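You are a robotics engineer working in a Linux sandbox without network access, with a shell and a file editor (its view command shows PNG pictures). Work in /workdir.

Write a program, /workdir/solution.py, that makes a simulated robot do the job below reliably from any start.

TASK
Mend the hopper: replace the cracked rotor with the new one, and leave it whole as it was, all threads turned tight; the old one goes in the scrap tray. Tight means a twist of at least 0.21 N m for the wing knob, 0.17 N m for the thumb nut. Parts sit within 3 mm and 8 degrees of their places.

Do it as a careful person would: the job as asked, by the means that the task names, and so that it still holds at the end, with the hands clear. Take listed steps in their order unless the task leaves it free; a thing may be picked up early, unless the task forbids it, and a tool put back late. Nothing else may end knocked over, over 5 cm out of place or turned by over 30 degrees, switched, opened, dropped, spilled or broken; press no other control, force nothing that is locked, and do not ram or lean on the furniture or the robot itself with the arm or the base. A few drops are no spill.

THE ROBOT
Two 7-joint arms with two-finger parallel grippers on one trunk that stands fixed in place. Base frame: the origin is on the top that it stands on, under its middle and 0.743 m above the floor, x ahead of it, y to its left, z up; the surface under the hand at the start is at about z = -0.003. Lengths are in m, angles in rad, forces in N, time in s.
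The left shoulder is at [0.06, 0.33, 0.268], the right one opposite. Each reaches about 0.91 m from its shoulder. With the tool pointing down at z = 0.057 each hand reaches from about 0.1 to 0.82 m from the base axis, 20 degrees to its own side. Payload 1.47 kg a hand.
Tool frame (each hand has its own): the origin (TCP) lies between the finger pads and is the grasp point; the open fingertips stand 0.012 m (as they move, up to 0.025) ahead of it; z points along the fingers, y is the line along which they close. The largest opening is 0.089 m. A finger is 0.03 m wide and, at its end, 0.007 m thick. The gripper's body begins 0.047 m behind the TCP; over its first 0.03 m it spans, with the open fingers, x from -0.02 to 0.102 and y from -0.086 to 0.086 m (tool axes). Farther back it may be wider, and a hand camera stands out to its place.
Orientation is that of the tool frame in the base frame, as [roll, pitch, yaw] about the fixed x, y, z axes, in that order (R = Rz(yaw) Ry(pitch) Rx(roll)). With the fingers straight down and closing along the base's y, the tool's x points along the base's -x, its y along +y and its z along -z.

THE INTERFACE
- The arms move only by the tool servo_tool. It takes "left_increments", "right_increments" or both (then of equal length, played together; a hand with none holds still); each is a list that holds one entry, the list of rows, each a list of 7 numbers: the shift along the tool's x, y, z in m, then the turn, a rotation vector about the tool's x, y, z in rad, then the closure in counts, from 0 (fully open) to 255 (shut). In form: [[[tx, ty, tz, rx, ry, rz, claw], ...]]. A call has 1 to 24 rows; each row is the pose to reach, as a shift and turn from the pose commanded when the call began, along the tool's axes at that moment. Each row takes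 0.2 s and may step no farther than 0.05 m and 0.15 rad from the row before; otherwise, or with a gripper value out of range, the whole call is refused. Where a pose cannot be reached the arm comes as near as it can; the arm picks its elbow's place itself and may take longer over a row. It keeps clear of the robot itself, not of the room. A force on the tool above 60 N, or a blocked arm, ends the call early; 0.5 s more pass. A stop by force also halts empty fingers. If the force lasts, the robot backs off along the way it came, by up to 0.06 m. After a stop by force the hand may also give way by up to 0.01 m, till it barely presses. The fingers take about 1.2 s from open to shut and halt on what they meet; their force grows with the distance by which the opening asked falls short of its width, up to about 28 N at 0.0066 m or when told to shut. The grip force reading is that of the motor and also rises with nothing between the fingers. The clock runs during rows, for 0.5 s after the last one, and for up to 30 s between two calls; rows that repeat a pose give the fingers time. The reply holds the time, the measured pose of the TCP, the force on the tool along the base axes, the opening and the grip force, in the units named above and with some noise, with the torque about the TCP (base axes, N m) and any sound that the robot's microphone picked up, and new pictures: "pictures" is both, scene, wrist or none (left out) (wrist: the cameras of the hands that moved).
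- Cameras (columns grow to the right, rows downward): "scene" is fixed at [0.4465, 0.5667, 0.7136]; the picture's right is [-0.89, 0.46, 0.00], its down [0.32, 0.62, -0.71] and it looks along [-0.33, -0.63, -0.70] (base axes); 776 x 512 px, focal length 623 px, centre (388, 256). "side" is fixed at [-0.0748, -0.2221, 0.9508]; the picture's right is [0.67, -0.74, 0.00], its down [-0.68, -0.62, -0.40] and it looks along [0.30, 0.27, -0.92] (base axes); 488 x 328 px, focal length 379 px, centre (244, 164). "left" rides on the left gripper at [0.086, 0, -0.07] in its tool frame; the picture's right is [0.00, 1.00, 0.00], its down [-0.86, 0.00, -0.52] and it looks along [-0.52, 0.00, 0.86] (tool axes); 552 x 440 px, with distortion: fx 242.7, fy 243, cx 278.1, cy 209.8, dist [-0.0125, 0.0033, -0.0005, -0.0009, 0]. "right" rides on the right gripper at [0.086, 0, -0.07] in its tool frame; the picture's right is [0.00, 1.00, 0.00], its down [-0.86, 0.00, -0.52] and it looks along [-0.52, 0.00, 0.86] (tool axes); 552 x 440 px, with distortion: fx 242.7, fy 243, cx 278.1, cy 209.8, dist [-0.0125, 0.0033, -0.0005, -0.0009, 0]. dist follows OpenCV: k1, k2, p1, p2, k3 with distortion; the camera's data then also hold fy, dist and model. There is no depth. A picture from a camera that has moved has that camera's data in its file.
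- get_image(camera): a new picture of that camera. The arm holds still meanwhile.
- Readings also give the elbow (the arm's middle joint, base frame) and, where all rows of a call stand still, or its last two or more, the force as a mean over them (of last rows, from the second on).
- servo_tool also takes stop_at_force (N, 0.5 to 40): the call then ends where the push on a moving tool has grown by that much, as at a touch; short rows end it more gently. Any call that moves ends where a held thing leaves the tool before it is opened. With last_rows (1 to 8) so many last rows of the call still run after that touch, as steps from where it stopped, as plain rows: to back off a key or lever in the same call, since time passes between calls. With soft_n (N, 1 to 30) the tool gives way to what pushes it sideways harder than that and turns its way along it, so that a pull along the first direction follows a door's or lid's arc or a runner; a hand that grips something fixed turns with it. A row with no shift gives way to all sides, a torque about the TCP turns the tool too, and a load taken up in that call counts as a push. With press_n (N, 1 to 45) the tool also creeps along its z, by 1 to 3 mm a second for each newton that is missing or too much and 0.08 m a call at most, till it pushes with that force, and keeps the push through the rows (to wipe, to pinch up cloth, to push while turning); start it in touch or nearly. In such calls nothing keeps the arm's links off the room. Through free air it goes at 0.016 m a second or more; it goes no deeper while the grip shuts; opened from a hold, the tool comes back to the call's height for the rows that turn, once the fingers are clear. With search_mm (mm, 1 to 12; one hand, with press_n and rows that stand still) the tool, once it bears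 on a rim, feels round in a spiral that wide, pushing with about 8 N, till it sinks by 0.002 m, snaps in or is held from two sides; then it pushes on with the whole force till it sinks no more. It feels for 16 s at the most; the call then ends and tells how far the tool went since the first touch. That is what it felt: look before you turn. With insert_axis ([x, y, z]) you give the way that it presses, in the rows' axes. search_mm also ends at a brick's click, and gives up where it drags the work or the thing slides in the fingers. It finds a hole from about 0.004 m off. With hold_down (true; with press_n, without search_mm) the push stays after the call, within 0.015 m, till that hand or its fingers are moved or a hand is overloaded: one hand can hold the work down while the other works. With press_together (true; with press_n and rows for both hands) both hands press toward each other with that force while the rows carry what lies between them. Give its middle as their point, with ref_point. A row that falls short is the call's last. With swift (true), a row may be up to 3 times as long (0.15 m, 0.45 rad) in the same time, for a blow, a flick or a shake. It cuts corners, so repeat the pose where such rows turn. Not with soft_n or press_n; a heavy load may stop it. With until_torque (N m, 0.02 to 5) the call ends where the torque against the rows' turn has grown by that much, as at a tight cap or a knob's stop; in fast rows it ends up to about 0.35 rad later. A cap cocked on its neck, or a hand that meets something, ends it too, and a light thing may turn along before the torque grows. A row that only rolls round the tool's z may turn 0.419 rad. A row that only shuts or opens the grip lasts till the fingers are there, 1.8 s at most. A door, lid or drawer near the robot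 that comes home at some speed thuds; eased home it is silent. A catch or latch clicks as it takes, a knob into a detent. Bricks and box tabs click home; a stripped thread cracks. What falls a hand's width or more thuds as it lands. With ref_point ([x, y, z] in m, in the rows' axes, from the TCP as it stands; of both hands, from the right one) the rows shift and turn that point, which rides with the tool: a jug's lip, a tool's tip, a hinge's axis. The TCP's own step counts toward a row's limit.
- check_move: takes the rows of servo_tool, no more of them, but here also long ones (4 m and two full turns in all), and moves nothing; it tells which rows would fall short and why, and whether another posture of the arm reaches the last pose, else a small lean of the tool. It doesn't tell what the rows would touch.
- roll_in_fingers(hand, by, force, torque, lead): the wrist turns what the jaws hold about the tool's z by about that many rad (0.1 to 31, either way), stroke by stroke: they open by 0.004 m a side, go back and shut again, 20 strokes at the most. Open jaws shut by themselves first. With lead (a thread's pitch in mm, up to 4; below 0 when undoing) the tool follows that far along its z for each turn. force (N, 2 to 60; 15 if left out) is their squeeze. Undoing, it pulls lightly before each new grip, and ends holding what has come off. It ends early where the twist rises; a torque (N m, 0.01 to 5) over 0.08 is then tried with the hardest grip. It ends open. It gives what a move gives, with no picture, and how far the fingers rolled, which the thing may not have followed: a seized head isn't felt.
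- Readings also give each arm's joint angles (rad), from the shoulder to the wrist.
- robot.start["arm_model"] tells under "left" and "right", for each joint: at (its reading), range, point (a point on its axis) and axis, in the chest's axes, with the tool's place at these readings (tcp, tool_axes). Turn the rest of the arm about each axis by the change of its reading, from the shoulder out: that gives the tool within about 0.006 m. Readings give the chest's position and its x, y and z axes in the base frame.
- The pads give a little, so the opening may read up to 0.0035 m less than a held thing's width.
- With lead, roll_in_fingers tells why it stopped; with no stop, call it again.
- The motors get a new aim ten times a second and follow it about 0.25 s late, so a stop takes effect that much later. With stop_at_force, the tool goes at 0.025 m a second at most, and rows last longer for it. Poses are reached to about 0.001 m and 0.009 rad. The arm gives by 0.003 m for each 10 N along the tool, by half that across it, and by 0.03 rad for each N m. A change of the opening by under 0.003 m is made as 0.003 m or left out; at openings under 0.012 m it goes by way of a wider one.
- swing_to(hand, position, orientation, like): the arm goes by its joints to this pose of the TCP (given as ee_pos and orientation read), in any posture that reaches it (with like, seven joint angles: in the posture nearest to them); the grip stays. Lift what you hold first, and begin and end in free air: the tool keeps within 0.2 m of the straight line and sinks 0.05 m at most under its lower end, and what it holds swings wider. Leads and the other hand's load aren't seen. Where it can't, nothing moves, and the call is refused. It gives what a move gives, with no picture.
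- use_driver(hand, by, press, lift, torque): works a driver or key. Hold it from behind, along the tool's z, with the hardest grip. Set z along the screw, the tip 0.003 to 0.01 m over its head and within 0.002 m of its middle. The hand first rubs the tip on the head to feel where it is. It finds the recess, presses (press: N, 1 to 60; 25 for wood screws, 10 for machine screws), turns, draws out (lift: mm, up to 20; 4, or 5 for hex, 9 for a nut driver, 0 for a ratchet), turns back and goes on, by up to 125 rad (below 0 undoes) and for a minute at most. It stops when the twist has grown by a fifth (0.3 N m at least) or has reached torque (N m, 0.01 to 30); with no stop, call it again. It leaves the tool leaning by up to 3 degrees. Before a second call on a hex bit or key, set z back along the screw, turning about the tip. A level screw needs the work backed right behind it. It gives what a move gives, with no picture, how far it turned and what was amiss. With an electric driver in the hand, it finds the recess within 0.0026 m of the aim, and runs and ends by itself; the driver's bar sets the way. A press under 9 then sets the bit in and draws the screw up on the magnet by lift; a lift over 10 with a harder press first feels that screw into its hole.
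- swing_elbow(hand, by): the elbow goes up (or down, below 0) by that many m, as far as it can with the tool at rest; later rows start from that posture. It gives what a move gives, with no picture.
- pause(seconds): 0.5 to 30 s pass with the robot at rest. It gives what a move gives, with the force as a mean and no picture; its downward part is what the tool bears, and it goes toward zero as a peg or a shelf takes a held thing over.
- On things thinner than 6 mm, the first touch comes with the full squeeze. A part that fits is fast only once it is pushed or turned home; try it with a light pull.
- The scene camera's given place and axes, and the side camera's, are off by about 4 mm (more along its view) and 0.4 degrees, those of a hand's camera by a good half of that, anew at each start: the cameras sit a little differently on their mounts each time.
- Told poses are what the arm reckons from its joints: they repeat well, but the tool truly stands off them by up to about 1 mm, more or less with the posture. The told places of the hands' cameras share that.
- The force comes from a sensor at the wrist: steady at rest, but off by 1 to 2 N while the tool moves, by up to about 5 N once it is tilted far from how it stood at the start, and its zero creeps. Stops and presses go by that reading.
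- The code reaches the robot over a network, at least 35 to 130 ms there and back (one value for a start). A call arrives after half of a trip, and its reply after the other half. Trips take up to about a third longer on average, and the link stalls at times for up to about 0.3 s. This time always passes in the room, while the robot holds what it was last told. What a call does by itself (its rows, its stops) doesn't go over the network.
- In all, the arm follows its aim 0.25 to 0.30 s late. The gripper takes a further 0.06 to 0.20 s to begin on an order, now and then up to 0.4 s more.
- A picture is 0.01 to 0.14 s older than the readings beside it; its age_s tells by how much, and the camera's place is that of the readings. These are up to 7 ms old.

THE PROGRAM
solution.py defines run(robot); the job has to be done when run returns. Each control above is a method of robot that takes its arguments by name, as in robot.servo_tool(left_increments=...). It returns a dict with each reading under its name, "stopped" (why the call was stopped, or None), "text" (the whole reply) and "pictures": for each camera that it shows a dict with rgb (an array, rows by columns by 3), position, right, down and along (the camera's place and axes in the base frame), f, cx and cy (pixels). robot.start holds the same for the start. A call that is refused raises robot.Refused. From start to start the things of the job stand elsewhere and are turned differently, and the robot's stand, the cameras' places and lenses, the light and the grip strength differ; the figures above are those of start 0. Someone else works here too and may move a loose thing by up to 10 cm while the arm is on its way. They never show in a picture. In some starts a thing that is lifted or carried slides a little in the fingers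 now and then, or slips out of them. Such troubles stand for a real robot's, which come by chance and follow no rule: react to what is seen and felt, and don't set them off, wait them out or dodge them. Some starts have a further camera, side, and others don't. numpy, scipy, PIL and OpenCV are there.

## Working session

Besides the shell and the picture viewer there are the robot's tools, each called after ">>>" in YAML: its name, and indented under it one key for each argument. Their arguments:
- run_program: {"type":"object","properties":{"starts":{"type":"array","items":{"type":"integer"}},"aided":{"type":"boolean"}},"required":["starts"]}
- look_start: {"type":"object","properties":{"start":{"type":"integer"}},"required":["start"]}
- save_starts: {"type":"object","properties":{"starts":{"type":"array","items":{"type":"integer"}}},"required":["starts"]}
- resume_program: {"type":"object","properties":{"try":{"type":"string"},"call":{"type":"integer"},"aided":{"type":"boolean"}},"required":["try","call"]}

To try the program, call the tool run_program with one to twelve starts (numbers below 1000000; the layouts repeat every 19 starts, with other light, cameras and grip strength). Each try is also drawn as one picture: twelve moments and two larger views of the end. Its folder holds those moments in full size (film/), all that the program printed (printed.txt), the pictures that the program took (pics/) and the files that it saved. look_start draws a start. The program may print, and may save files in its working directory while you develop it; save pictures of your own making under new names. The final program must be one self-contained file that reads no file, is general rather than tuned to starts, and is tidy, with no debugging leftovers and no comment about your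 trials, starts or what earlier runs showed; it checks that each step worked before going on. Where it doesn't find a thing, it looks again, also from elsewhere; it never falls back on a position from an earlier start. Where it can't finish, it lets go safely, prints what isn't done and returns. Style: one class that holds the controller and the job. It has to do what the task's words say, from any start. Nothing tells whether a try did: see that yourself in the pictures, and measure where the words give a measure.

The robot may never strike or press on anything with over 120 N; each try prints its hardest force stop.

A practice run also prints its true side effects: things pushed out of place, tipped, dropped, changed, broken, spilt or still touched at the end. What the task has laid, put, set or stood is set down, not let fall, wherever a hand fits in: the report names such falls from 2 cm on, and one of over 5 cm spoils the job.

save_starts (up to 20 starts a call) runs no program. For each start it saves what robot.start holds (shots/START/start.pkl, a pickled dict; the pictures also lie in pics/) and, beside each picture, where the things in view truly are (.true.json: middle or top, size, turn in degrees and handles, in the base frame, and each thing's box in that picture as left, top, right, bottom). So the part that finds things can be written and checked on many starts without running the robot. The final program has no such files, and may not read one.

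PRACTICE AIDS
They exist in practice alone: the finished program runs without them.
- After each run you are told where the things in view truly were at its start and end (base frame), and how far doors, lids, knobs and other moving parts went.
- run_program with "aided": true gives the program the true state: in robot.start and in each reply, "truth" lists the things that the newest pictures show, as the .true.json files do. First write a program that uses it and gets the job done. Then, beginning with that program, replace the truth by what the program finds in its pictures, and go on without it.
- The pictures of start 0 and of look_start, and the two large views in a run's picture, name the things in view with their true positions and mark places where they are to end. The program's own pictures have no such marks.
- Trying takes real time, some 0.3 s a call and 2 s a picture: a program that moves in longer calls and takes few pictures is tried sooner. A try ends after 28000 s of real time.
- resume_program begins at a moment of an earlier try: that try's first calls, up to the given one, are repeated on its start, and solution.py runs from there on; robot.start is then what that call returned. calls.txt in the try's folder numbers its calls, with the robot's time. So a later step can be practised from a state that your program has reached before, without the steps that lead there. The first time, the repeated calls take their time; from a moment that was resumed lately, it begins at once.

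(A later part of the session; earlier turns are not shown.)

>>> run_program:
  starts: [145,146,147,148,149,150,151,152,153,154,155,156]
  aided: true

```text
start 145: the program ran to its end; ended at 1585 s after 799 calls; force stops 0; side effects: none; picture: runs/042_start145/film.png
truly, at the start (base frame, m): hopper base middle [0.311, 0.119, 0.036], turned -100.0 degrees; rotor middle [0.234, 0.341, 0.006], turned -130.0 degrees; hopper bowl middle [0.311, 0.119, 0.08], turned -100.0 degrees; wing knob middle [0.311, 0.119, 0.078], turned -100.0 degrees; thumb nut middle [0.328, 0.214, 0.056], turned -100.0 degrees; thumb nut middle [0.294, 0.024, 0.056], turned -100.0 degrees; cracked rotor middle [0.311, 0.119, 0.056], turned -100.0 degrees; scrap tray top [0.218, -0.217, -0.002], turned -92.0 degrees; leaflet middle [0.522, 0.119, 0.132], turned -88.0 degrees; oil can middle [0.597, 0.557, 0.091], turned -72.0 degrees; scrap tray middle [0.218, -0.217, 0.005], turned -92.0 degrees
truly, at the end (base frame, m): hopper base middle [0.309, 0.121, 0.036], turned -100.0 degrees; rotor middle [0.309, 0.121, 0.056], turned -160.0 degrees; hopper bowl middle [0.309, 0.12, 0.08], turned -100.0 degrees; wing knob middle [0.309, 0.121, 0.078], turned -73.0 degrees; thumb nut middle [0.326, 0.216, 0.056], turned 99.0 degrees; thumb nut middle [0.292, 0.026, 0.056], turned -90.0 degrees; cracked rotor middle [0.217, -0.218, 0.01], turned -123.0 degrees; scrap tray top [0.218, -0.217, -0.002], turned -92.0 degrees
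The hopper is mended.

start 146: the program ran to its end; ended at 2187 s after 983 calls; force stops 0; side effects: none; picture: runs/042_start146/film.png
truly, at the start (base frame, m): hopper base middle [0.176, 0.113, 0.032], turned -87.0 degrees; rotor middle [0.392, 0.295, 0.002], turned -165.0 degrees; hopper bowl middle [0.176, 0.113, 0.078], turned -87.0 degrees; wing knob middle [0.176, 0.113, 0.075], turned -87.0 degrees; thumb nut middle [0.171, 0.211, 0.053], turned -87.0 degrees; thumb nut middle [0.181, 0.015, 0.053], turned -87.0 degrees; cracked rotor middle [0.176, 0.113, 0.053], turned -87.0 degrees; scrap tray top [0.305, -0.143, -0.005], turned -87.0 degrees; leaflet middle [0.587, 0.109, 0.127], turned -88.0 degrees; scrap tray middle [0.305, -0.143, 0.002], turned -87.0 degrees; oil can middle [0.604, 0.666, 0.086], turned -67.0 degrees
truly, at the end (base frame, m): hopper base middle [0.173, 0.113, 0.032], turned -89.0 degrees; rotor middle [0.173, 0.113, 0.053], turned 82.0 degrees; hopper bowl middle [0.173, 0.113, 0.078], turned -89.0 degrees; wing knob middle [0.173, 0.113, 0.075], turned -23.0 degrees; thumb nut middle [0.171, 0.211, 0.053], turned -54.0 degrees; thumb nut middle [0.175, 0.016, 0.053], turned -57.0 degrees; cracked rotor middle [0.306, -0.144, 0.007], turned -87.0 degrees; scrap tray top [0.305, -0.143, -0.005], turned -87.0 degrees
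The hopper is mended.

start 147: the program ran to its end; ended at 1269 s after 610 calls; force stops 0; side effects: none; picture: runs/042_start147/film.png
truly, at the start (base frame, m): hopper base middle [0.267, 0.129, 0.034], turned -5.0 degrees; rotor middle [0.235, 0.482, 0.004], turned 173.0 degrees; hopper bowl middle [0.267, 0.129, 0.08], turned -5.0 degrees; wing knob middle [0.267, 0.129, 0.078], turned -5.0 degrees; thumb nut middle [0.169, 0.138, 0.054], turned -5.0 degrees; thumb nut middle [0.365, 0.12, 0.054], turned -5.0 degrees; cracked rotor middle [0.267, 0.129, 0.055], turned -5.0 degrees; scrap tray top [0.289, -0.11, -0.004], turned -84.0 degrees; leaflet middle [0.556, 0.304, 0.117], turned -87.0 degrees; scrap tray middle [0.289, -0.11, 0.003], turned -84.0 degrees; insulating tape middle [0.63, -0.258, 0.002], turned -84.0 degrees
truly, at the end (base frame, m): hopper base middle [0.265, 0.133, 0.034], turned -5.0 degrees; rotor middle [0.264, 0.133, 0.055], turned 115.0 degrees; hopper bowl middle [0.266, 0.133, 0.08], turned -6.0 degrees; wing knob middle [0.265, 0.133, 0.078], turned 67.0 degrees; thumb nut middle [0.166, 0.142, 0.054], turned -177.0 degrees; thumb nut middle [0.363, 0.124, 0.054], turned 27.0 degrees; cracked rotor middle [0.288, -0.11, 0.008], turned -25.0 degrees; scrap tray top [0.289, -0.11, -0.004], turned -84.0 degrees
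The hopper is mended.

start 148: the program ran to its end; ended at 1431 s after 700 calls; force stops 0; side effects: none; picture: runs/042_start148/film.png
truly, at the start (base frame, m): hopper base middle [0.242, 0.071, 0.041], turned -169.0 degrees; rotor middle [0.192, 0.329, 0.012], turned -25.0 degrees; hopper bowl middle [0.242, 0.071, 0.086], turned -169.0 degrees; wing knob middle [0.242, 0.071, 0.084], turned -169.0 degrees; thumb nut middle [0.337, 0.089, 0.061], turned -169.0 degrees; thumb nut middle [0.147, 0.052, 0.061], turned -169.0 degrees; cracked rotor middle [0.242, 0.071, 0.062], turned -169.0 degrees; scrap tray top [0.204, -0.185, 0.004], turned -96.0 degrees; leaflet middle [0.514, 0.048, 0.126], turned -88.0 degrees; scrap tray middle [0.204, -0.185, 0.011], turned -96.0 degrees; insulating tape middle [0.508, -0.398, 0.009], turned -96.0 degrees; oil can middle [0.631, 0.565, 0.09], turned -76.0 degrees
truly, at the end (base frame, m): hopper base middle [0.238, 0.074, 0.041], turned -169.0 degrees; rotor middle [0.238, 0.074, 0.062], turned 11.0 degrees; hopper bowl middle [0.238, 0.075, 0.086], turned -169.0 degrees; wing knob middle [0.238, 0.074, 0.084], turned 114.0 degrees; thumb nut middle [0.333, 0.093, 0.061], turned 89.0 degrees; thumb nut middle [0.143, 0.056, 0.061], turned -59.0 degrees; cracked rotor middle [0.205, -0.186, 0.016], turned 114.0 degrees; scrap tray top [0.204, -0.185, 0.004], turned -96.0 degrees
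The hopper is mended.

start 149: the program ran to its end; ended at 1491 s after 692 calls; force stops 0; side effects: none; picture: runs/042_start149/film.png
truly, at the start (base frame, m): hopper base middle [0.329, -0.041, 0.036], turned -28.0 degrees; rotor middle [0.169, 0.186, 0.007], turned -4.0 degrees; hopper bowl middle [0.329, -0.041, 0.08], turned -28.0 degrees; wing knob middle [0.329, -0.041, 0.078], turned -28.0 degrees; thumb nut middle [0.246, 0.004, 0.056], turned -28.0 degrees; thumb nut middle [0.413, -0.086, 0.056], turned -28.0 degrees; cracked rotor middle [0.329, -0.041, 0.056], turned -28.0 degrees; scrap tray top [0.289, -0.23, 0.0], turned -95.0 degrees; leaflet middle [0.601, 0.109, 0.125], turned -100.0 degrees; insulating tape middle [0.598, -0.436, 0.005], turned -95.0 degrees; scrap tray middle [0.289, -0.23, 0.007], turned -95.0 degrees
truly, at the end (base frame, m): hopper base middle [0.329, -0.04, 0.036], turned -28.0 degrees; rotor middle [0.33, -0.04, 0.056], turned -28.0 degrees; hopper bowl middle [0.33, -0.039, 0.08], turned -28.0 degrees; wing knob middle [0.329, -0.04, 0.078], turned -115.0 degrees; thumb nut middle [0.245, 0.005, 0.056], turned 53.0 degrees; thumb nut middle [0.413, -0.085, 0.056], turned 3.0 degrees; cracked rotor middle [0.288, -0.233, 0.011], turned -65.0 degrees; scrap tray top [0.289, -0.23, 0.0], turned -95.0 degrees
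The hopper is mended.

start 150: the program ran to its end; ended at 1441 s after 626 calls; force stops 0; side effects: none; picture: runs/042_start150/film.png
truly, at the start (base frame, m): hopper base middle [0.207, -0.095, 0.039], turned -90.0 degrees; rotor middle [0.194, 0.182, 0.007], turned 72.0 degrees; hopper bowl middle [0.207, -0.095, 0.088], turned -90.0 degrees; wing knob middle [0.207, -0.095, 0.086], turned -90.0 degrees; thumb nut middle [0.208, 0.011, 0.061], turned -90.0 degrees; thumb nut middle [0.206, -0.201, 0.061], turned -90.0 degrees; cracked rotor middle [0.207, -0.095, 0.062], turned -90.0 degrees; scrap tray top [0.41, -0.141, -0.002], turned -154.0 degrees; leaflet middle [0.594, -0.002, 0.12], turned -85.0 degrees; scrap tray middle [0.41, -0.141, 0.005], turned -154.0 degrees; insulating tape middle [0.654, -0.469, 0.003], turned -85.0 degrees
truly, at the end (base frame, m): hopper base middle [0.207, -0.095, 0.039], turned -90.0 degrees; rotor middle [0.207, -0.096, 0.062], turned 30.0 degrees; hopper bowl middle [0.207, -0.094, 0.088], turned -90.0 degrees; wing knob middle [0.207, -0.095, 0.086], turned -178.0 degrees; thumb nut middle [0.208, 0.01, 0.061], turned 18.0 degrees; thumb nut middle [0.206, -0.201, 0.061], turned -28.0 degrees; cracked rotor middle [0.41, -0.141, 0.011], turned -94.0 degrees; scrap tray top [0.41, -0.141, -0.002], turned -154.0 degrees
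The hopper is mended.

start 151: the program ran to its end; ended at 1491 s after 843 calls; force stops 0; side effects: none; picture: runs/042_start151/film.png
truly, at the start (base frame, m): hopper base middle [0.177, 0.091, 0.045], turned -99.0 degrees; rotor middle [0.191, 0.404, 0.013], turned -84.0 degrees; hopper bowl middle [0.177, 0.091, 0.094], turned -99.0 degrees; wing knob middle [0.177, 0.091, 0.092], turned -99.0 degrees; thumb nut middle [0.194, 0.195, 0.067], turned -99.0 degrees; thumb nut middle [0.16, -0.014, 0.067], turned -99.0 degrees; cracked rotor middle [0.177, 0.091, 0.068], turned -99.0 degrees; scrap tray top [0.246, -0.226, 0.004], turned -83.0 degrees; leaflet middle [0.415, 0.024, 0.137], turned -82.0 degrees; scrap tray middle [0.246, -0.226, 0.011], turned -83.0 degrees; insulating tape middle [0.59, -0.367, 0.01], turned -83.0 degrees; oil can middle [0.495, 0.599, 0.092], turned -63.0 degrees
truly, at the end (base frame, m): hopper base middle [0.177, 0.091, 0.045], turned -99.0 degrees; rotor middle [0.177, 0.09, 0.068], turned 141.0 degrees; hopper bowl middle [0.176, 0.09, 0.094], turned -99.0 degrees; wing knob middle [0.177, 0.091, 0.092], turned 175.0 degrees; thumb nut middle [0.401, 0.28, 0.008], turned 73.0 degrees; thumb nut middle [0.201, -0.102, 0.008], turned 42.0 degrees; cracked rotor middle [0.245, -0.225, 0.017], turned -84.0 degrees; scrap tray top [0.246, -0.226, 0.004], turned -83.0 degrees
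Not done: fit the thumb nut; fit the thumb nut; se

start 152: the program ran to its end; ended at 1576 s after 700 calls; force stops 0; side effects: none; picture: runs/042_start152/film.png
truly, at the start (base frame, m): hopper base middle [0.211, 0.012, 0.038], turned -83.0 degrees; rotor middle [0.268, 0.227, 0.009], turned -66.0 degrees; hopper bowl middle [0.211, 0.012, 0.082], turned -83.0 degrees; wing knob middle [0.211, 0.012, 0.079], turned -83.0 degrees; thumb nut middle [0.2, 0.106, 0.057], turned -83.0 degrees; thumb nut middle [0.222, -0.083, 0.057], turned -83.0 degrees; cracked rotor middle [0.211, 0.012, 0.058], turned -83.0 degrees; scrap tray top [0.242, -0.232, 0.001], turned -91.0 degrees; leaflet middle [0.48, -0.043, 0.135], turned -94.0 degrees; scrap tray middle [0.242, -0.232, 0.009], turned -91.0 degrees; insulating tape middle [0.562, -0.42, 0.006], turned -91.0 degrees
truly, at the end (base frame, m): hopper base middle [0.211, 0.012, 0.038], turned -83.0 degrees; rotor middle [0.211, 0.012, 0.058], turned -143.0 degrees; hopper bowl middle [0.211, 0.011, 0.082], turned -83.0 degrees; wing knob middle [0.211, 0.012, 0.079], turned -121.0 degrees; thumb nut middle [0.199, 0.107, 0.057], turned -47.0 degrees; thumb nut middle [0.222, -0.082, 0.057], turned -61.0 degrees; cracked rotor middle [0.242, -0.234, 0.013], turned -151.0 degrees; scrap tray top [0.242, -0.232, 0.001], turned -91.0 degrees
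The hopper is mended.

start 153: the program ran to its end; ended at 1671 s after 778 calls; force stops 0; side effects: none; picture: runs/042_start153/film.png
truly, at the start (base frame, m): hopper base middle [0.275, 0.08, 0.037], turned -73.0 degrees; rotor middle [0.398, 0.37, 0.004], turned -47.0 degrees; hopper bowl middle [0.275, 0.08, 0.086], turned -73.0 degrees; wing knob middle [0.275, 0.08, 0.083], turned -73.0 degrees; thumb nut middle [0.244, 0.182, 0.059], turned -73.0 degrees; thumb nut middle [0.306, -0.022, 0.059], turned -73.0 degrees; cracked rotor middle [0.275, 0.08, 0.059], turned -73.0 degrees; scrap tray top [0.311, -0.233, -0.005], turned -92.0 degrees; leaflet middle [0.607, 0.023, 0.128], turned -95.0 degrees; scrap tray middle [0.311, -0.233, 0.003], turned -92.0 degrees
truly, at the end (base frame, m): hopper base middle [0.275, 0.079, 0.037], turned -74.0 degrees; rotor middle [0.275, 0.079, 0.059], turned -134.0 degrees; hopper bowl middle [0.276, 0.079, 0.086], turned -74.0 degrees; wing knob middle [0.275, 0.079, 0.083], turned 38.0 degrees; thumb nut middle [0.245, 0.182, 0.059], turned -159.0 degrees; thumb nut middle [0.305, -0.023, 0.059], turned -91.0 degrees; cracked rotor middle [0.312, -0.233, 0.008], turned -92.0 degrees; scrap tray top [0.311, -0.233, -0.005], turned -92.0 degrees
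The hopper is mended.

start 154: the program ran to its end; ended at 1736 s after 948 calls; force stops 0; side effects: none; picture: runs/042_start154/film.png
truly, at the start (base frame, m): hopper base middle [0.221, 0.111, 0.031], turned -47.0 degrees; rotor middle [0.263, 0.337, 0.002], turned -115.0 degrees; hopper bowl middle [0.221, 0.111, 0.075], turned -47.0 degrees; wing knob middle [0.221, 0.111, 0.073], turned -47.0 degrees; thumb nut middle [0.157, 0.18, 0.051], turned -47.0 degrees; thumb nut middle [0.286, 0.042, 0.051], turned -47.0 degrees; cracked rotor middle [0.221, 0.111, 0.051], turned -47.0 degrees; scrap tray top [0.313, -0.144, -0.005], turned -84.0 degrees; scrap tray middle [0.313, -0.144, 0.002], turned -84.0 degrees; leaflet middle [0.557, 0.119, 0.118], turned -95.0 degrees; insulating tape middle [0.655, -0.288, 0.001], turned -84.0 degrees
truly, at the end (base frame, m): hopper base middle [0.221, 0.111, 0.031], turned -47.0 degrees; rotor middle [0.221, 0.111, 0.051], turned -167.0 degrees; hopper bowl middle [0.222, 0.11, 0.075], turned -47.0 degrees; wing knob middle [0.221, 0.111, 0.073], turned -38.0 degrees; thumb nut middle [0.24, 0.261, -0.002], turned -58.0 degrees; thumb nut middle [0.286, 0.042, 0.051], turned 34.0 degrees; cracked rotor middle [0.313, -0.144, 0.006], turned 7.0 degrees; scrap tray top [0.313, -0.144, -0.005], turned -84.0 degrees
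Not done: fit the thumb nut; see that the cracked

start 155: the program ran to its end; ended at 1685 s after 762 calls; force stops 0; side effects: none; picture: runs/042_start155/film.png
truly, at the start (base frame, m): hopper base middle [0.3, 0.184, 0.043], turned -69.0 degrees; rotor middle [0.249, 0.423, 0.011], turned 151.0 degrees; hopper bowl middle [0.3, 0.184, 0.09], turned -69.0 degrees; wing knob middle [0.3, 0.184, 0.088], turned -69.0 degrees; thumb nut middle [0.263, 0.28, 0.064], turned -69.0 degrees; thumb nut middle [0.337, 0.088, 0.064], turned -69.0 degrees; cracked rotor middle [0.3, 0.184, 0.064], turned -69.0 degrees; scrap tray top [0.309, -0.187, 0.003], turned -91.0 degrees; leaflet middle [0.596, 0.004, 0.129], turned -94.0 degrees; oil can middle [0.671, 0.595, 0.097], turned -71.0 degrees; scrap tray middle [0.309, -0.187, 0.011], turned -91.0 degrees
truly, at the end (base frame, m): hopper base middle [0.3, 0.184, 0.043], turned -69.0 degrees; rotor middle [0.3, 0.184, 0.064], turned 50.0 degrees; hopper bowl middle [0.3, 0.184, 0.09], turned -70.0 degrees; wing knob middle [0.3, 0.184, 0.088], turned -3.0 degrees; thumb nut middle [0.263, 0.28, 0.064], turned 28.0 degrees; thumb nut middle [0.336, 0.088, 0.064], turned 66.0 degrees; cracked rotor middle [0.307, -0.189, 0.015], turned -90.0 degrees; scrap tray top [0.309, -0.187, 0.003], turned -91.0 degrees
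The hopper is mended.

start 156: the program ran to its end; ended at 1659 s after 761 calls; force stops 0; side effects: none; picture: runs/042_start156/film.png
truly, at the start (base frame, m): hopper base middle [0.229, 0.064, 0.038], turned -147.0 degrees; rotor middle [0.332, 0.301, 0.006], turned 177.0 degrees; hopper bowl middle [0.229, 0.064, 0.086], turned -147.0 degrees; wing knob middle [0.229, 0.064, 0.083], turned -147.0 degrees; thumb nut middle [0.316, 0.121, 0.059], turned -147.0 degrees; thumb nut middle [0.141, 0.008, 0.059], turned -147.0 degrees; cracked rotor middle [0.229, 0.064, 0.06], turned -147.0 degrees; scrap tray top [0.314, -0.238, -0.003], turned -87.0 degrees; leaflet middle [0.557, -0.036, 0.127], turned -81.0 degrees; scrap tray middle [0.314, -0.238, 0.004], turned -87.0 degrees; insulating tape middle [0.648, -0.402, 0.003], turned -87.0 degrees
truly, at the end (base frame, m): hopper base middle [0.228, 0.068, 0.038], turned -147.0 degrees; rotor middle [0.228, 0.068, 0.06], turned 93.0 degrees; hopper bowl middle [0.228, 0.069, 0.086], turned -147.0 degrees; wing knob middle [0.228, 0.068, 0.083], turned -112.0 degrees; thumb nut middle [0.316, 0.124, 0.059], turned -150.0 degrees; thumb nut middle [0.14, 0.012, 0.059], turned -122.0 degrees; cracked rotor middle [0.316, -0.237, 0.01], turned -147.0 degrees; scrap tray top [0.314, -0.238, -0.003], turned -87.0 degrees
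The hopper is mended.
```

```bash
cd /workdir; dev/py sm.py 042 1 | cut -c1-420
```

```text
145: #428 : thud']; bowl slipped out of fingers
    low 3.9 1.1 -1.0 0.3 3.2 2.8 2.3 2.7 3.4 2.3 3.3 3.4 3.2 3.1 2.2 3.1 3.2 3.3 3.0 3.2 3.1 3.1 2.7 3.2 3.0 2.9 2.5 3.0 -1.5 3.4 2.9 3.9 3.0 3.6 3.7 -0.7 | tw (16) 34 34 35 34 40 / (6) 12 23 33 26 37 / (9) 27 19 31 33 34
146: v10 thumb nut [-1.7,-0.2,-2.0] -0.4 0/0 [-0.5,0.1,-0.0] q0.81/0.81/1; new rotor is not between fingers; v44 bowl [-0.2,-2.0,-0.5] -0.5 2/0 [1.2,1.1,-0.4] q0.54/0.85/56; thumb nut may not be tight yet
    low 20.4 0.7 3.8 2.6 1.7 3.3 2.7 2.4 3.3 3.2 3.1 3.2 0.1 0.1 2.8 2.6 0.3 | tw (34) 11 5 12 24 47 / (11) 20 24 27 29 23 / (9) 21 18 18 12 10 / (3) 17 16 27
147: v18 bowl [-0.7,1.2,-1.0] -0.6 1/1 [-0.5,-0.4,2.7] q0.16/0.94/256; v35 wing knob [-1.0,0.1,-2.0] -0.2 0/0 [-1.2,-0.8,0.0] q0.81/0.83/5
    low 20.5 1.8 0.6 1.3 1.9 -2.1 0.4 2.5 -1.2 -1.3 | tw (7) 16 17 17 17 46 / (5) 7 11 22 17 36 / (8) 19 25 33 29 25
148: #281  swing_to refused: it found no way there; nothing moved; #286  ['left hand out of reach,approached as far as the arm can: ; #287  ['left hand out of reach,approached as far as the arm can: ; arm fell short; #318  swing_to refused: it found no way there; nothing moved; #323  ['left hand out of reach,approached as far as the arm can: ; #324  ['left hand out of reach,approached as far as the arm can: ; arm fel
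    low 18.5 -0.9 0.1 2.8 -0.9 -0.9 | tw (13) 35 34 33 30 30 / (8) 18 22 21 32 30 / (9) 19 25 31 28 33
149: thumb nut is not between fingers
    low 0.2 1.9 1.6 1.9 2.5 -1.0 0.1 2.5 2.9 3.6 3.0 2.4 3.7 2.7 3.5 3.5 -0.9 -0.8 | tw (13) 18 15 24 24 47 / (8) 17 13 30 31 40 / (7) 19 23 27 31 35
150: v39 bowl [-0.4,-1.5,0.1] -1.3 2/0 [-0.0,1.4,2.9] q0.4/0.9/256
    low 0.2 -0.9 10.6 2.5 -1.1 -0.3 | tw (12) 26 21 26 26 45 / (5) 17 28 34 32 30 / (5) 18 21 13 11 43
151: v42 bowl [0.4,1.6,-2.0] -0.2 0/0 [-1.0,-1.2,1.5] q0.56/0.83/56; thumb nut slipped out of fingers; thumb nut is not between fingers; #666  swing_to refused: it found no way there; nothing moved; #669  swing_to refused: it found no way there; nothing moved; it found no way there; nothing moved; neither hand gets at thumb nut x5
    low 0.1 1.2 -1.3 | tw (7) 16 16 16 16 47
152: 
    low -0.2 0.1 0.2 0.1 -0.2 | tw (12) 35 34 34 32 37 / (6) 10 12 25 31 37 / (8) 16 25 25 32 32
153: thumb nut slipped out of fingers; v36 new rotor [-0.1,-0.2,0.1] -0.1 0/0 [0.2,1.0,4.7] q0.28/0.88/256
    low -0.1 0.9 0.2 3.4 0.7 1.3 | tw (21) 32 31 28 28 26 / (8) 17 12 24 33 35 / (8) 19 24 24 24 26
154: thumb nut has slid in fingers; #684  swing_to refused: it found no way there; nothing moved; #689  ['right hand out of reach,approached as far as the arm can:; #690  ['right hand out of reach,approached as far as the arm can:; arm fell short; v58 thumb nut [-2.3,-2.0,-2.6] 0.4 0/0 [-2.4,0.5,2.6] q0.33/0.61/52; thumb nut is not between fingers; thumb nut has slid in fingers; #812  swing_to refused: it found no wa
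    low 0.5 0.5 0.6 3.7 0.5 | tw (18) 18 17 20 20 39 / (7) 12 23 28 32 30
155: 
    low -0.2 0.8 0.2 2.6 0.6 0.9 | tw (31) 15 12 26 38 59 / (8) 13 7 25 24 29 / (10) 20 24 31 34 38
156: v39 bowl [4.3,-2.6,-0.6] -1.1 5/0 [-2.2,-2.5,0.2] q0.74/0.77/56
    low 20.8 2.0 2.0 1.8 2.5 -0.6 14.2 2.2 -0.2 2.6 2.9 2.7 3.4 -1.2 | tw (30) 14 14 15 32 43 / (5) 12 24 27 34 27 / (6) 20 24 29 32 31
```

```bash
cd /workdir; awk '/== fit the thumb nut/{f=1} f' runs/042_start151/log.txt | grep -v "set_gap" | head -48 | cut -c1-260
```

```text
== fit the thumb nut (call 479)
 plan thumb nut right score 4 head -89 lean 0
  #481 1020s glide l [115.2,101.5,550.8] y81 F[0.2,-0.1,-0.2] Tz-0.01 g23.9/0.1 q0.0/-0.4  
  #482 1024s glide l [280.1,330.2,549.1] y180 F[0.6,0.1,-0.7] Tz-0.01 g23.9/0.1 q-0.3/0.3  
  #484 1028s swing r [199.9,281.1,198.8] y-89 F[-0.4,-0.6,-0.2] Tz-0.03 g43.7/0.0 q0.0/-0.2  
  #485 1029s swing r [200.8,281.5,97.9] y-89 F[-0.3,-0.3,0.1] Tz-0.03 g43.7/0.2 q0.0/-0.2  
 v44 locate thumb nut err [0.4,0.1,-0.7] -0.5d tilt 0/0 moved 0.2 q[1.0]
  #489 1032s reach_for r [200.1,280.8,62.0] y-88 F[-0.4,-0.3,-0.3] Tz-0.03 g43.7/0.0 q0.0/-0.2  
  #490 1035s reach_for r [200.1,281.8,27.5] y-88 F[-0.4,-0.3,-0.1] Tz-0.04 g43.7/0.0 q0.0/-0.2  
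 v45 locate thumb nut err [0.3,0.1,-0.7] -0.4d tilt 0/0 moved 0.1 q[0.98]
  #493 1037s settle r [200.2,281.6,27.7] y-88 F[-0.4,-0.3,-0.3] Tz-0.03 g43.7/0.0 q0.0/-0.3  
  #494 1037s settle r [201.2,280.9,26.4] y-88 F[-0.4,-0.3,-0.3] Tz-0.04 g43.7/0.1 q0.0/-0.3  
  #495 1038s settle r [200.4,281.1,27.7] y-88 F[-0.3,0.0,-0.2] Tz-0.03 g43.7/0.0 q0.0/-0.2  
  #497 1041s take r [199.7,281.3,59.3] y-88 F[-0.3,-0.4,-0.3] Tz-0.04 g0.0/10.3 q0.0/-0.2 SR 1: the held thing left the tool 
!! TROUBLE the thumb nut slipped out of the fingers
PRINT Trying to fit the thumb nut: the thumb nut slipped out of the fingers
  #500 1049s withdraw r [199.9,280.7,189.5] y-88 F[-0.4,-0.3,-0.5] Tz-0.04 g43.3/0.0 q0.0/-0.2  
  #503 1050s withdraw r [200.0,280.8,189.7] y-88 F[-0.5,-0.4,-0.4] Tz-0.04 g43.3/0.1 q0.0/-0.2  
 track 503
  #504 1052s swing r [199.4,280.5,249.0] y-88 F[-0.5,-0.1,-0.5] Tz-0.04 g43.3/0.1 q0.1/-0.2  
  #505 1054s swing r [279.6,-330.0,550.0] y-180 F[-0.5,-0.2,-0.5] Tz-0.03 g43.3/0.1 q0.2/-0.2  
  #508 1059s glide l [198.9,264.8,549.3] y90 F[0.6,0.1,0.0] Tz0.01 g88.8/0.1 q-0.2/-0.7  
  #509 1064s glide l [200.7,264.1,122.0] y90 F[0.4,-0.4,0.2] Tz0.01 g88.8/0.1 q-0.5/-0.5  
  #514 1069s glide l [200.9,264.4,286.8] y90 F[0.2,0.0,-0.5] Tz-0.01 g88.8/0.0 q-0.3/-0.5  
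  #515 1072s glide l [216.3,281.0,287.2] y180 F[0.1,0.2,-0.3] Tz0.0 g88.8/0.1 q-0.2/0.5  
  #516 1075s glide l [215.3,281.3,122.4] y180 F[1.0,0.3,-0.3] Tz0.0 g88.8/0.0 q-0.3/0.5  
  #521 1080s glide l [215.3,281.1,302.5] y180 F[0.8,0.3,-0.8] Tz0.0 g88.8/0.0 q-0.2/0.5  
  #522 1084s glide l [221.3,293.3,302.1] y30 F[0.9,-0.1,-0.6] Tz-0.03 g88.8/0.1 q-0.7/-1.4  
  #523 1086s glide l [219.5,293.7,121.1] y30 F[0.7,0.0,-0.5] Tz-0.03 g88.8/0.0 q-1.1/-1.6  
  #527 1095s swing l [220.4,292.8,324.7] y30 F[0.7,0.1,-0.2] Tz-0.03 g88.8/0.0 q-0.6/-1.5  
  #528 1099s swing l [228.2,277.9,324.5] y-90 F[0.1,-0.5,-0.5] Tz-0.02 g88.8/0.0 q0.0/1.6  
  #529 1102s swing l [227.3,276.9,142.5] y-90 F[0.6,-0.1,-0.2] Tz-0.02 g88.8/0.0 q0.1/1.5  
  #533 1106s swing l [227.7,276.4,350.1] y-90 F[0.4,-0.5,0.4] Tz-0.02 g88.8/0.0 q0.0/1.6  
  #534 1111s swing l [247.0,285.4,349.5] y60 F[0.7,-0.3,-0.5] Tz-0.04 g88.8/0.1 q-0.0/-2.1  
  #535 1114s swing l [248.8,285.5,139.5] y60 F[0.1,-0.3,-0.6] Tz-0.01 g88.8/0.0 q0.0/-2.3  
  #540 1118s glide l [248.3,285.6,257.7] y60 F[0.8,-0.7,-0.4] Tz-0.05 g88.8/0.1 q-0.0/-2.2  
  #541 1123s glide l [179.3,223.1,256.7] y-150 F[0.5,-0.2,-0.5] Tz0.02 g88.8/0.0 q0.5/0.7  
  #542 1124s glide l [178.4,222.8,197.6] y-150 F[0.1,-0.2,-0.2] Tz0.01 g88.8/0.0 q0.6/0.9  
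 v46-51 examine [200. 281.  42.] thumb nut err [-0.7,0.3,-1.2] 0.0d tilt 93/90 q0.51 seated 0 astray 1 10s
 pinch thumb nut left score 3 head -97 lean 17>-13 tilt 63 w36
  #547 1134s glide l [225.7,235.0,197.3] y-97 F[0.6,-0.2,-0.3] Tz0.02 g35.9/0.1 q0.8/1.5  
  #548 1136s glide l [225.8,234.4,96.2] y-97 F[0.2,-0.2,0.1] Tz0.01 g35.9/0.0 q0.8/1.8  
 v52 locate thumb nut err [-0.9,0.2,-1.2] 0.2d tilt 93/90 moved 0.2 q[0.64, 0.67, 0.0, 0.16, 0.09, 0.14]
  #552 1140s reach_for l [227.7,244.8,62.4] y-97 F[0.0,0.3,-0.6] Tz0.0 g35.9/0.1 q0.6/2.1  
  #553 1142s reach_for l [228.1,254.6,28.8] y-97 F[0.4,0.3,-0.1] Tz0.02 g35.9/0.0 q0.5/2.2  
 v53 locate thumb nut err [-0.8,-0.3,-1.2] 0.3d tilt 93/90 moved 0.6 q[0.8]
  #556 1144s settle l [228.2,254.6,29.0] y-98 F[0.2,0.1,-0.2] Tz0.01 g35.9/0.1 q0.5/2.2  
  #558 1147s take l [227.0,245.7,61.7] y-98 F[0.3,0.3,-1.0] Tz0.01 g25.2/27.7 q0.4/2.2  
```

```bash
cd /workdir; grep -n "^==" runs/042_start154/log.txt | tail -3; awk '/== fit the thumb nut/{f++} f>1' runs/042_start154/log.txt | grep -v "set_gap" | head -64 | cut -c1-280
```

```text
446:== fit the thumb nut (call 496)
554:== fit the thumb nut (call 606)
834:== move the hand clear (call 945)
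== fit the thumb nut (call 606)
 plan thumb nut right score 3 head -121 lean 0
  #608 1292s glide l [286.0,40.9,549.5] y133 F[0.1,0.2,0.2] Tz0.02 g40.8/0.0 q0.4/0.0  
  #609 1296s glide l [279.1,330.0,550.3] y-180 F[0.0,-0.2,0.1] Tz0.01 g40.8/0.1 q-0.1/0.1  
  #611 1300s swing r [260.2,239.1,140.5] y-121 F[0.0,0.2,0.0] Tz0.0 g40.8/0.0 q0.0/0.2  
  #612 1302s swing r [258.5,240.8,88.2] y-122 F[-0.1,0.4,0.2] Tz0.01 g40.8/0.1 q0.0/0.2  
 v48 locate thumb nut err [0.7,0.2,-0.5] 0.1d tilt 0/0 moved 0.3 q[0.82]
  #616 1306s reach_for r [259.7,240.8,53.5] y-122 F[0.1,0.2,0.0] Tz-0.01 g40.8/0.0 q0.0/0.2  
  #617 1308s reach_for r [260.2,240.4,18.0] y-122 F[0.2,0.0,0.1] Tz0.0 g40.8/0.0 q0.0/0.2  
 v49 locate !! FAILED thumb nut err [0.7,0.2,-0.5] 0.1d tilt 0/0 moved 0.0 q[0.5, 0.11, 0.0, 0.0, 0.0, 0.0]
  #620 1310s settle r [259.2,239.5,17.9] y-122 F[0.1,0.2,-0.1] Tz0.0 g40.8/0.2 q0.0/0.2  
  #621 1311s settle r [259.5,241.1,17.9] y-122 F[0.2,0.3,0.2] Tz-0.01 g40.8/0.2 q0.0/0.2  
  #622 1311s settle r [260.2,240.3,18.0] y-122 F[0.1,0.4,0.1] Tz0.0 g40.8/0.1 q0.0/0.2  
  #623 1312s settle r [259.5,239.4,18.0] y-122 F[0.0,0.3,0.1] Tz-0.01 g40.8/0.0 q0.0/0.2  
  #625 1315s take r [258.8,239.5,49.6] y-122 F[0.0,0.4,-0.4] Tz0.0 g22.7/28.1 q0.0/0.2  
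  #627 1318s glide r [259.4,239.9,164.9] y-122 F[0.2,0.2,-0.3] Tz0.0 g22.7/28.0 q0.0/0.2  
  #628 1320s glide r [156.1,180.8,165.5] y165 F[0.0,0.5,-0.2] Tz0.01 g22.7/28.3 q-0.1/1.6  
  #629 1321s glide r [156.5,180.9,120.0] y165 F[0.2,0.3,-0.1] Tz-0.01 g22.7/28.2 q-0.1/1.6  
 v50 held thumb nut err [0.3,0.9,-0.7] -0.1d tilt 0/0 slid [0.0, 0.0, 0.0] q0.29/0.46/52
!! TROUBLE the thumb nut has slid in the fingers
PRINT Trying to fit the thumb nut: the thumb nut has slid in the fingers
  #633 1326s withdraw r [156.4,181.1,181.1] y165 F[0.1,0.3,-0.3] Tz0.0 g22.7/27.7 q-0.1/1.6  
  #635 1329s glide r [319.6,240.2,179.8] y150 F[0.2,0.3,-0.5] Tz0.0 g22.7/28.0 q-0.2/1.6  
  #636 1331s glide r [319.1,239.3,68.0] y150 F[0.0,0.4,-0.1] Tz0.01 g22.7/28.5 q-0.2/1.6  
 v51 held thumb nut err [0.1,0.9,-0.5] -0.5d tilt 0/0 slid [-0.6, 0.3, -0.0] q0.86/0.86/1
  #639 1334s touch_down r [320.1,240.8,30.2] y150 F[0.1,0.3,0.0] Tz0.01 g22.7/27.6 q-0.2/1.6  
  #640 1337s touch_down r [319.7,240.3,17.8] y150 F[0.4,0.2,0.4] Tz0.0 g22.7/28.0 q-0.2/1.6 SR 9: force 
  #642 1340s release r [319.2,240.0,97.2] y150 F[0.2,0.2,-0.2] Tz0.0 g40.5/0.1 q-0.2/1.6  
  #647 1346s withdraw r [319.3,239.7,180.8] y150 F[0.1,0.1,0.0] Tz0.0 g40.5/0.0 q-0.2/1.6  
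 track 647
  #648 1347s swing r [318.8,240.0,215.0] y150 F[0.0,0.3,0.0] Tz0.0 g40.5/0.1 q-0.2/1.6  
  #649 1350s swing r [279.7,-329.8,550.6] y180 F[0.0,0.3,0.1] Tz0.01 g40.5/0.0 q0.2/-0.2  
  #651 1356s swing l [304.0,240.2,140.2] y0 F[0.0,0.2,0.0] Tz0.0 g88.7/0.0 q-0.0/-2.7  
  #652 1357s swing l [303.9,239.6,79.3] y0 F[0.2,0.2,0.3] Tz0.01 g88.7/0.0 q-0.0/-2.6  
  #657 1360s glide l [303.6,239.9,109.7] y0 F[-0.1,0.2,-0.1] Tz0.02 g88.7/0.1 q-0.0/-2.6  
  #658 1364s glide l [328.5,225.3,109.4] y120 F[-0.2,0.0,0.1] Tz0.02 g88.7/0.0 q0.6/-0.7  
  #659 1365s glide l [327.8,225.5,79.1] y120 F[-0.1,0.0,0.2] Tz0.01 g88.7/0.0 q0.6/-0.6  
  #664 1369s glide l [336.3,241.1,80.0] y-180 F[-0.2,0.0,0.1] Tz0.01 g88.7/0.2 q0.6/0.1  
 plan thumb nut left score 26 head 169 lean 0
 v53-55 examine [320. 240.   0.] thumb nut err [0.6,0.4,-0.5] 0.4d tilt 0/0 q0.7 seated 0 astray 0 5s
 plan thumb nut right score 3 head -86 lean 0
  #668 1380s glide l [335.7,240.3,549.5] y180 F[0.3,0.1,0.0] Tz0.0 g88.7/0.0 q0.4/0.2  
  #669 1382s glide l [279.9,330.1,549.5] y180 F[0.1,0.3,0.1] Tz0.0 g88.7/0.1 q0.2/-0.2  
  #671 1386s swing r [321.1,238.9,140.7] y-86 F[-0.2,0.3,0.1] Tz0.0 g40.5/0.0 q-0.0/-0.5  
  #672 1388s swing r [319.9,239.8,88.1] y-85 F[0.1,0.5,0.1] Tz0.01 g40.5/0.0 q-0.0/-0.5  
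 v56 locate thumb nut err [0.6,0.4,-0.5] -0.1d tilt 0/0 moved 0.1 q[0.98]
  #676 1392s reach_for r [320.7,239.7,53.4] y-86 F[0.1,0.2,0.2] Tz0.01 g40.5/0.0 q0.0/-0.5  
  #677 1394s reach_for r [320.8,239.3,17.1] y-86 F[0.0,0.2,0.1] Tz0.0 g40.5/0.0 q0.0/-0.5  
 v57 locate thumb nut err [0.5,0.2,-0.5] 0.1d tilt 0/0 moved 0.2 q[0.95]
  #680 1396s settle r [320.7,239.0,17.3] y-85 F[0.1,0.2,0.2] Tz0.02 g40.5/0.0 q0.0/-0.5  
  #682 1399s take r [320.4,239.3,49.3] y-85 F[0.2,0.2,-0.3] Tz0.01 g22.5/28.2 q0.0/-0.5  
  !! check right hand would fall short: row 2, 3 (row 2: the arm would meet the other arm; short by 0.022 m and 0.227 rad; no clear posture reaches the last pose from here; it does with the tool turned by [0.244, -0.07, 0.0] rad about the base axes)
  #684 1401s swing r [320.7,239.4,166.0] y-85 F[0.2,0.8,0.3] Tz0.0 g22.5/28.1 q-0.0/-0.5  
  !! swing_to refused: it found no way there; nothing moved
  #686 1402s travel r [320.3,239.7,240.5] y-85 F[0.0,0.5,-0.2] Tz0.01 g22.5/27.9 q0.0/-0.5  
  #687 1403s travel r [320.4,239.7,240.2] y-85 F[0.2,0.2,-0.3] Tz0.01 g22.5/28.0 q0.0/-0.5  
  #688 1406s swing r [230.3,180.6,240.5] y165 F[0.1,0.2,-0.4] Tz0.01 g22.5/28.4 q-0.0/1.5  
  #689 1407s travel r [163.0,181.1,240.8] y165 F[0.1,0.2,-0.4] Tz0.0 g22.5/27.9 q0.0/1.6  !! ['right hand out of reach,approached as far as the arm can: row 4 (row 4: the arm would meet the other arm; short by 0.007 m and 0.0 rad)']
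  #690 1408s travel r [163.6,181.2,239.4] y165 F[0.1,0.2,-0.5] Tz0.01 g22.5/28.3 q0.0/1.6  !! ['right hand out of reach,approached as far as the arm can: row 1 (row 1: the arm would meet the other arm; short by 0.016 m and 0.0 rad)']
!! TROUBLE the arm fell short
PRINT Trying to fit the thumb nut: the arm fell short
  #692 1409s withdraw r [163.6,181.2,239.6] y165 F[0.1,0.3,-0.5] Tz0.01 g22.5/27.7 q0.0/1.6  
  #693 1412s swing r [240.1,259.8,140.2] y-150 F[0.1,0.3,-0.5] Tz0.01 g22.5/27.8 q0.0/0.8  
  #694 1413s swing r [239.5,259.4,67.8] y-150 F[0.4,0.1,-0.4] Tz0.0 g22.5/27.9 q0.0/0.8  
```

```bash
cd /workdir; awk '/#660 /{f=1} f' runs/042_start151/log.txt | grep -v "set_gap\|withdraw\|settle" | head -24 | cut -c1-230; echo ...; awk '/#670 /{f=1} f' runs/042_start151/log.txt | grep "plan\|TROUBLE" | head -20 | cut -c1-120; echo; awk '/#694 /{f=1} f' runs/042_start154/log.txt | grep "plan\|TROUBLE\|held\|!!" | cut -c1-200 | head -40; echo; sed -n '/== take off the thumb nut/,/== take off the bowl/p' runs/042_start154/log.txt | grep "plan\|!!" | cut -c1-200; sed -n '/== take off the thumb nut/,/== take off the bowl/p' runs/042_start151/log.txt | grep "plan\|!!" | cut -c1-200
```

```text
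  #660 1296s release l [318.8,285.0,108.5] y-90 F[0.3,-0.7,0.0] Tz-0.03 g43.3/0.1 q0.1/1.3  
 v68 locate thumb nut err [-1.3,0.3,-0.7] -0.3d tilt 0/0 moved 0.5 q[0.95]
 plan thumb nut right score -23 head -120 lean 0
  #664 1302s glide l [318.6,285.3,549.6] y-90 F[0.6,-0.6,-0.1] Tz-0.02 g43.3/0.1 q0.0/1.6  
  #665 1305s glide l [280.7,329.9,550.9] y180 F[0.2,-0.5,-0.1] Tz0.01 g43.3/0.0 q-0.1/0.1  
  !! swing_to refused: it found no way there; nothing moved
  #668 1307s travel r [279.6,-330.1,550.3] y-180 F[-0.4,-0.2,-0.5] Tz-0.04 g43.3/0.2 q0.2/-0.2  
  #669 1308s travel r [279.6,-330.1,550.3] y-180 F[-0.3,-0.2,-0.6] Tz-0.04 g43.3/0.0 q0.2/-0.2  
  !! swing_to refused: it found no way there; nothing moved
!! TROUBLE it found no way there; nothing moved
PRINT Trying to fit the thumb nut: it found no way there; nothing moved
 plan thumb nut right score -23 head -105 lean 0
 plan thumb nut left score 21 head -105 lean 14
  #680 1316s glide l [324.9,301.0,550.3] y-105 F[0.2,-0.6,0.4] Tz-0.01 g43.3/0.1 q-0.1/1.3  
  #681 1321s glide l [326.3,303.2,96.6] y-105 F[0.7,-1.2,0.0] Tz-0.03 g43.3/0.0 q-0.0/1.0  
 v69 locate thumb nut err [-1.4,0.3,-0.7] 0.2d tilt 0/0 moved 0.1 q[1.0]
  #685 1324s reach_for l [323.6,292.7,62.8] y-105 F[0.4,-0.7,0.4] Tz-0.02 g43.3/0.1 q-0.0/1.0  
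  #686 1326s reach_for l [320.7,285.3,28.2] y-105 F[0.3,-0.4,0.2] Tz-0.01 g43.3/0.1 q-0.0/0.9  
 v70 locate thumb nut err [-1.5,-0.3,-0.7] -0.1d tilt 0/0 moved 0.6 q[0.9]
  #694 1334s take l [322.5,292.3,60.0] y-105 F[0.4,-0.4,-0.5] Tz-0.02 g26.0/27.7 q-0.0/1.0  
  #696 1335s glide l [322.5,293.1,78.6] y-105 F[0.4,-0.4,-0.4] Tz-0.02 g26.0/28.2 q-0.1/1.0  
  #697 1336s glide l [398.2,284.3,78.0] y-75 F[0.3,-0.6,0.1] Tz0.0 g26.0/28.3 q0.0/1.5  
  #698 1337s glide l [397.7,284.0,77.7] y-75 F[-0.1,-0.3,-0.5] Tz0.01 g26.0/28.4 q0.0/1.5  
 v71 held thumb nut err [-0.6,0.7,0.1] 0.0d tilt 0/0 slid [1.1, -1.0, -0.3] q0.88/0.88/1
...

 v58 held thumb nut err [-2.3,-2.0,-2.6] 0.4d tilt 0/0 slid [-2.4, 0.5, 2.6] q0.33/0.61/52
 plan thumb nut left score 20 head 32 lean 14
 plan thumb nut right score 3 head -163 lean 0
!! TROUBLE the thumb nut is not between the fingers
 plan thumb nut right score -3 head -163 lean 0
 v67 held thumb nut err [-0.2,0.4,-0.2] -0.1d tilt 0/0 slid [0.0, 0.0, 0.0] q0.29/0.48/52
!! TROUBLE the thumb nut has slid in the fingers
 v68 held thumb nut err [-0.8,-0.3,-0.2] 0.1d tilt 0/0 slid [-0.4, 0.5, 0.0] q0.85/0.85/1
 plan thumb nut left score 26 head 166 lean 0
 plan thumb nut right score 3 head 106 lean 0
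  !! check right hand would fall short: row 2, 3 (row 2: the arm would meet the other arm; short by 0.027 m and 0.14 rad; no clear posture reaches the last pose from here; it does with the tool turned
  !! swing_to refused: it found no way there; nothing moved
  #817 1588s travel r [160.5,181.4,241.4] y156 F[0.2,-0.1,-0.3] Tz-0.02 g23.2/28.2 q0.1/1.8  !! ['right hand out of reach,approached as far as the arm can: row 4 (row 4: the arm would meet the other a
  #818 1589s travel r [160.8,181.5,241.2] y156 F[0.2,-0.2,-0.3] Tz-0.01 g23.2/27.8 q0.1/1.8  !! ['right hand out of reach,approached as far as the arm can: row 1 (row 1: the arm would meet the other a
!! TROUBLE the arm fell short
 v75 held thumb nut err [0.5,-0.7,-0.4] 0.1d tilt 0/0 slid [0.0, 0.0, 0.0] q0.36/0.36/1
 plan thumb nut right score 3 head -150 lean 0
  !! check right hand would fall short: row 2, 3 (row 2: the arm would meet the other arm; short by 0.049 m and 0.401 rad; no clear posture reaches the last pose from here; it does with the tool turne
  !! swing_to refused: it found no way there; nothing moved
  #852 1628s travel r [160.2,180.8,240.7] y156 F[0.6,-0.1,-0.5] Tz0.0 g23.2/27.3 q0.0/1.8  !! ['right hand out of reach,approached as far as the arm can: row 4 (row 4: the arm would meet the other arm
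  #853 1629s travel r [160.8,181.1,238.0] y156 F[0.3,0.0,-0.2] Tz0.01 g23.2/28.1 q0.0/1.8  !! ['right hand out of reach,approached as far as the arm can: row 1 (row 1: the arm would meet the other arm
!! TROUBLE the arm fell short
 v79 held thumb nut err [-0.5,-0.2,-0.3] 0.2d tilt 0/0 slid [0.0, 0.0, 0.0] q0.41/0.41/1
 plan thumb nut right score 3 head -149 lean 0
  !! check right hand would fall short: row 2, 3 (row 2: the arm would meet the other arm; short by 0.049 m and 0.419 rad; no clear posture reaches the last pose from here; it does with the tool turne
  !! swing_to refused: it found no way there; nothing moved
  #893 1672s travel r [159.2,181.4,240.6] y156 F[0.3,-0.2,-0.1] Tz0.01 g23.2/27.6 q0.0/1.8  !! ['right hand out of reach,approached as far as the arm can: row 1 (row 1: the arm would meet the other ar
!! TROUBLE the arm fell short
 v83 held thumb nut err [0.2,-0.6,-0.5] 0.4d tilt 0/0 slid [-0.1, 0.4, -0.0] q0.56/0.56/1
 plan thumb nut right score 3 head -150 lean 0
  !! check right hand would fall short: row 2, 3 (row 2: the arm would meet the other arm; short by 0.036 m and 0.262 rad; no clear posture reaches the last pose from here; it does with the tool turne
  !! swing_to refused: it found no way there; nothing moved
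  #929 1712s travel r [161.8,181.0,239.5] y165 F[0.2,0.0,-0.3] Tz0.0 g23.2/28.4 q0.0/1.6  !! ['right hand out of reach,approached as far as the arm can: row 4 (row 4: the arm would meet the other arm;
  #930 1713s travel r [162.1,181.2,239.6] y165 F[0.2,0.1,-0.4] Tz0.0 g23.2/28.2 q0.0/1.6  !! ['right hand out of reach,approached as far as the arm can: row 1 (row 1: the arm would meet the other arm;
!! TROUBLE the arm fell short
 v87 held thumb nut err [-0.2,-0.4,-0.6] 0.1d tilt 0/0 slid [0.1, 0.2, -0.0] q0.46/0.46/1

 plan thumb nut left score 30 head 133 lean 0
 plan thumb nut right score 3 head 141 lean 0
 v16 locate !! FAILED thumb nut err [0.0,1.0,-0.8] -0.2d tilt 0/0 moved 0.0 q[0.51, 0.51, 0.02, 0.01, 0.03, 0.13]
 plan thumb nut right score 12 head -99 lean 0
 v12 locate !! FAILED thumb nut err [0.1,0.9,-0.8] 0.3d tilt 0/0 moved 0.0 q[0.54, 0.54, 0.02, 0.09, 0.26, 0.06]
 plan thumb nut left score -5 head 72 lean 0
```

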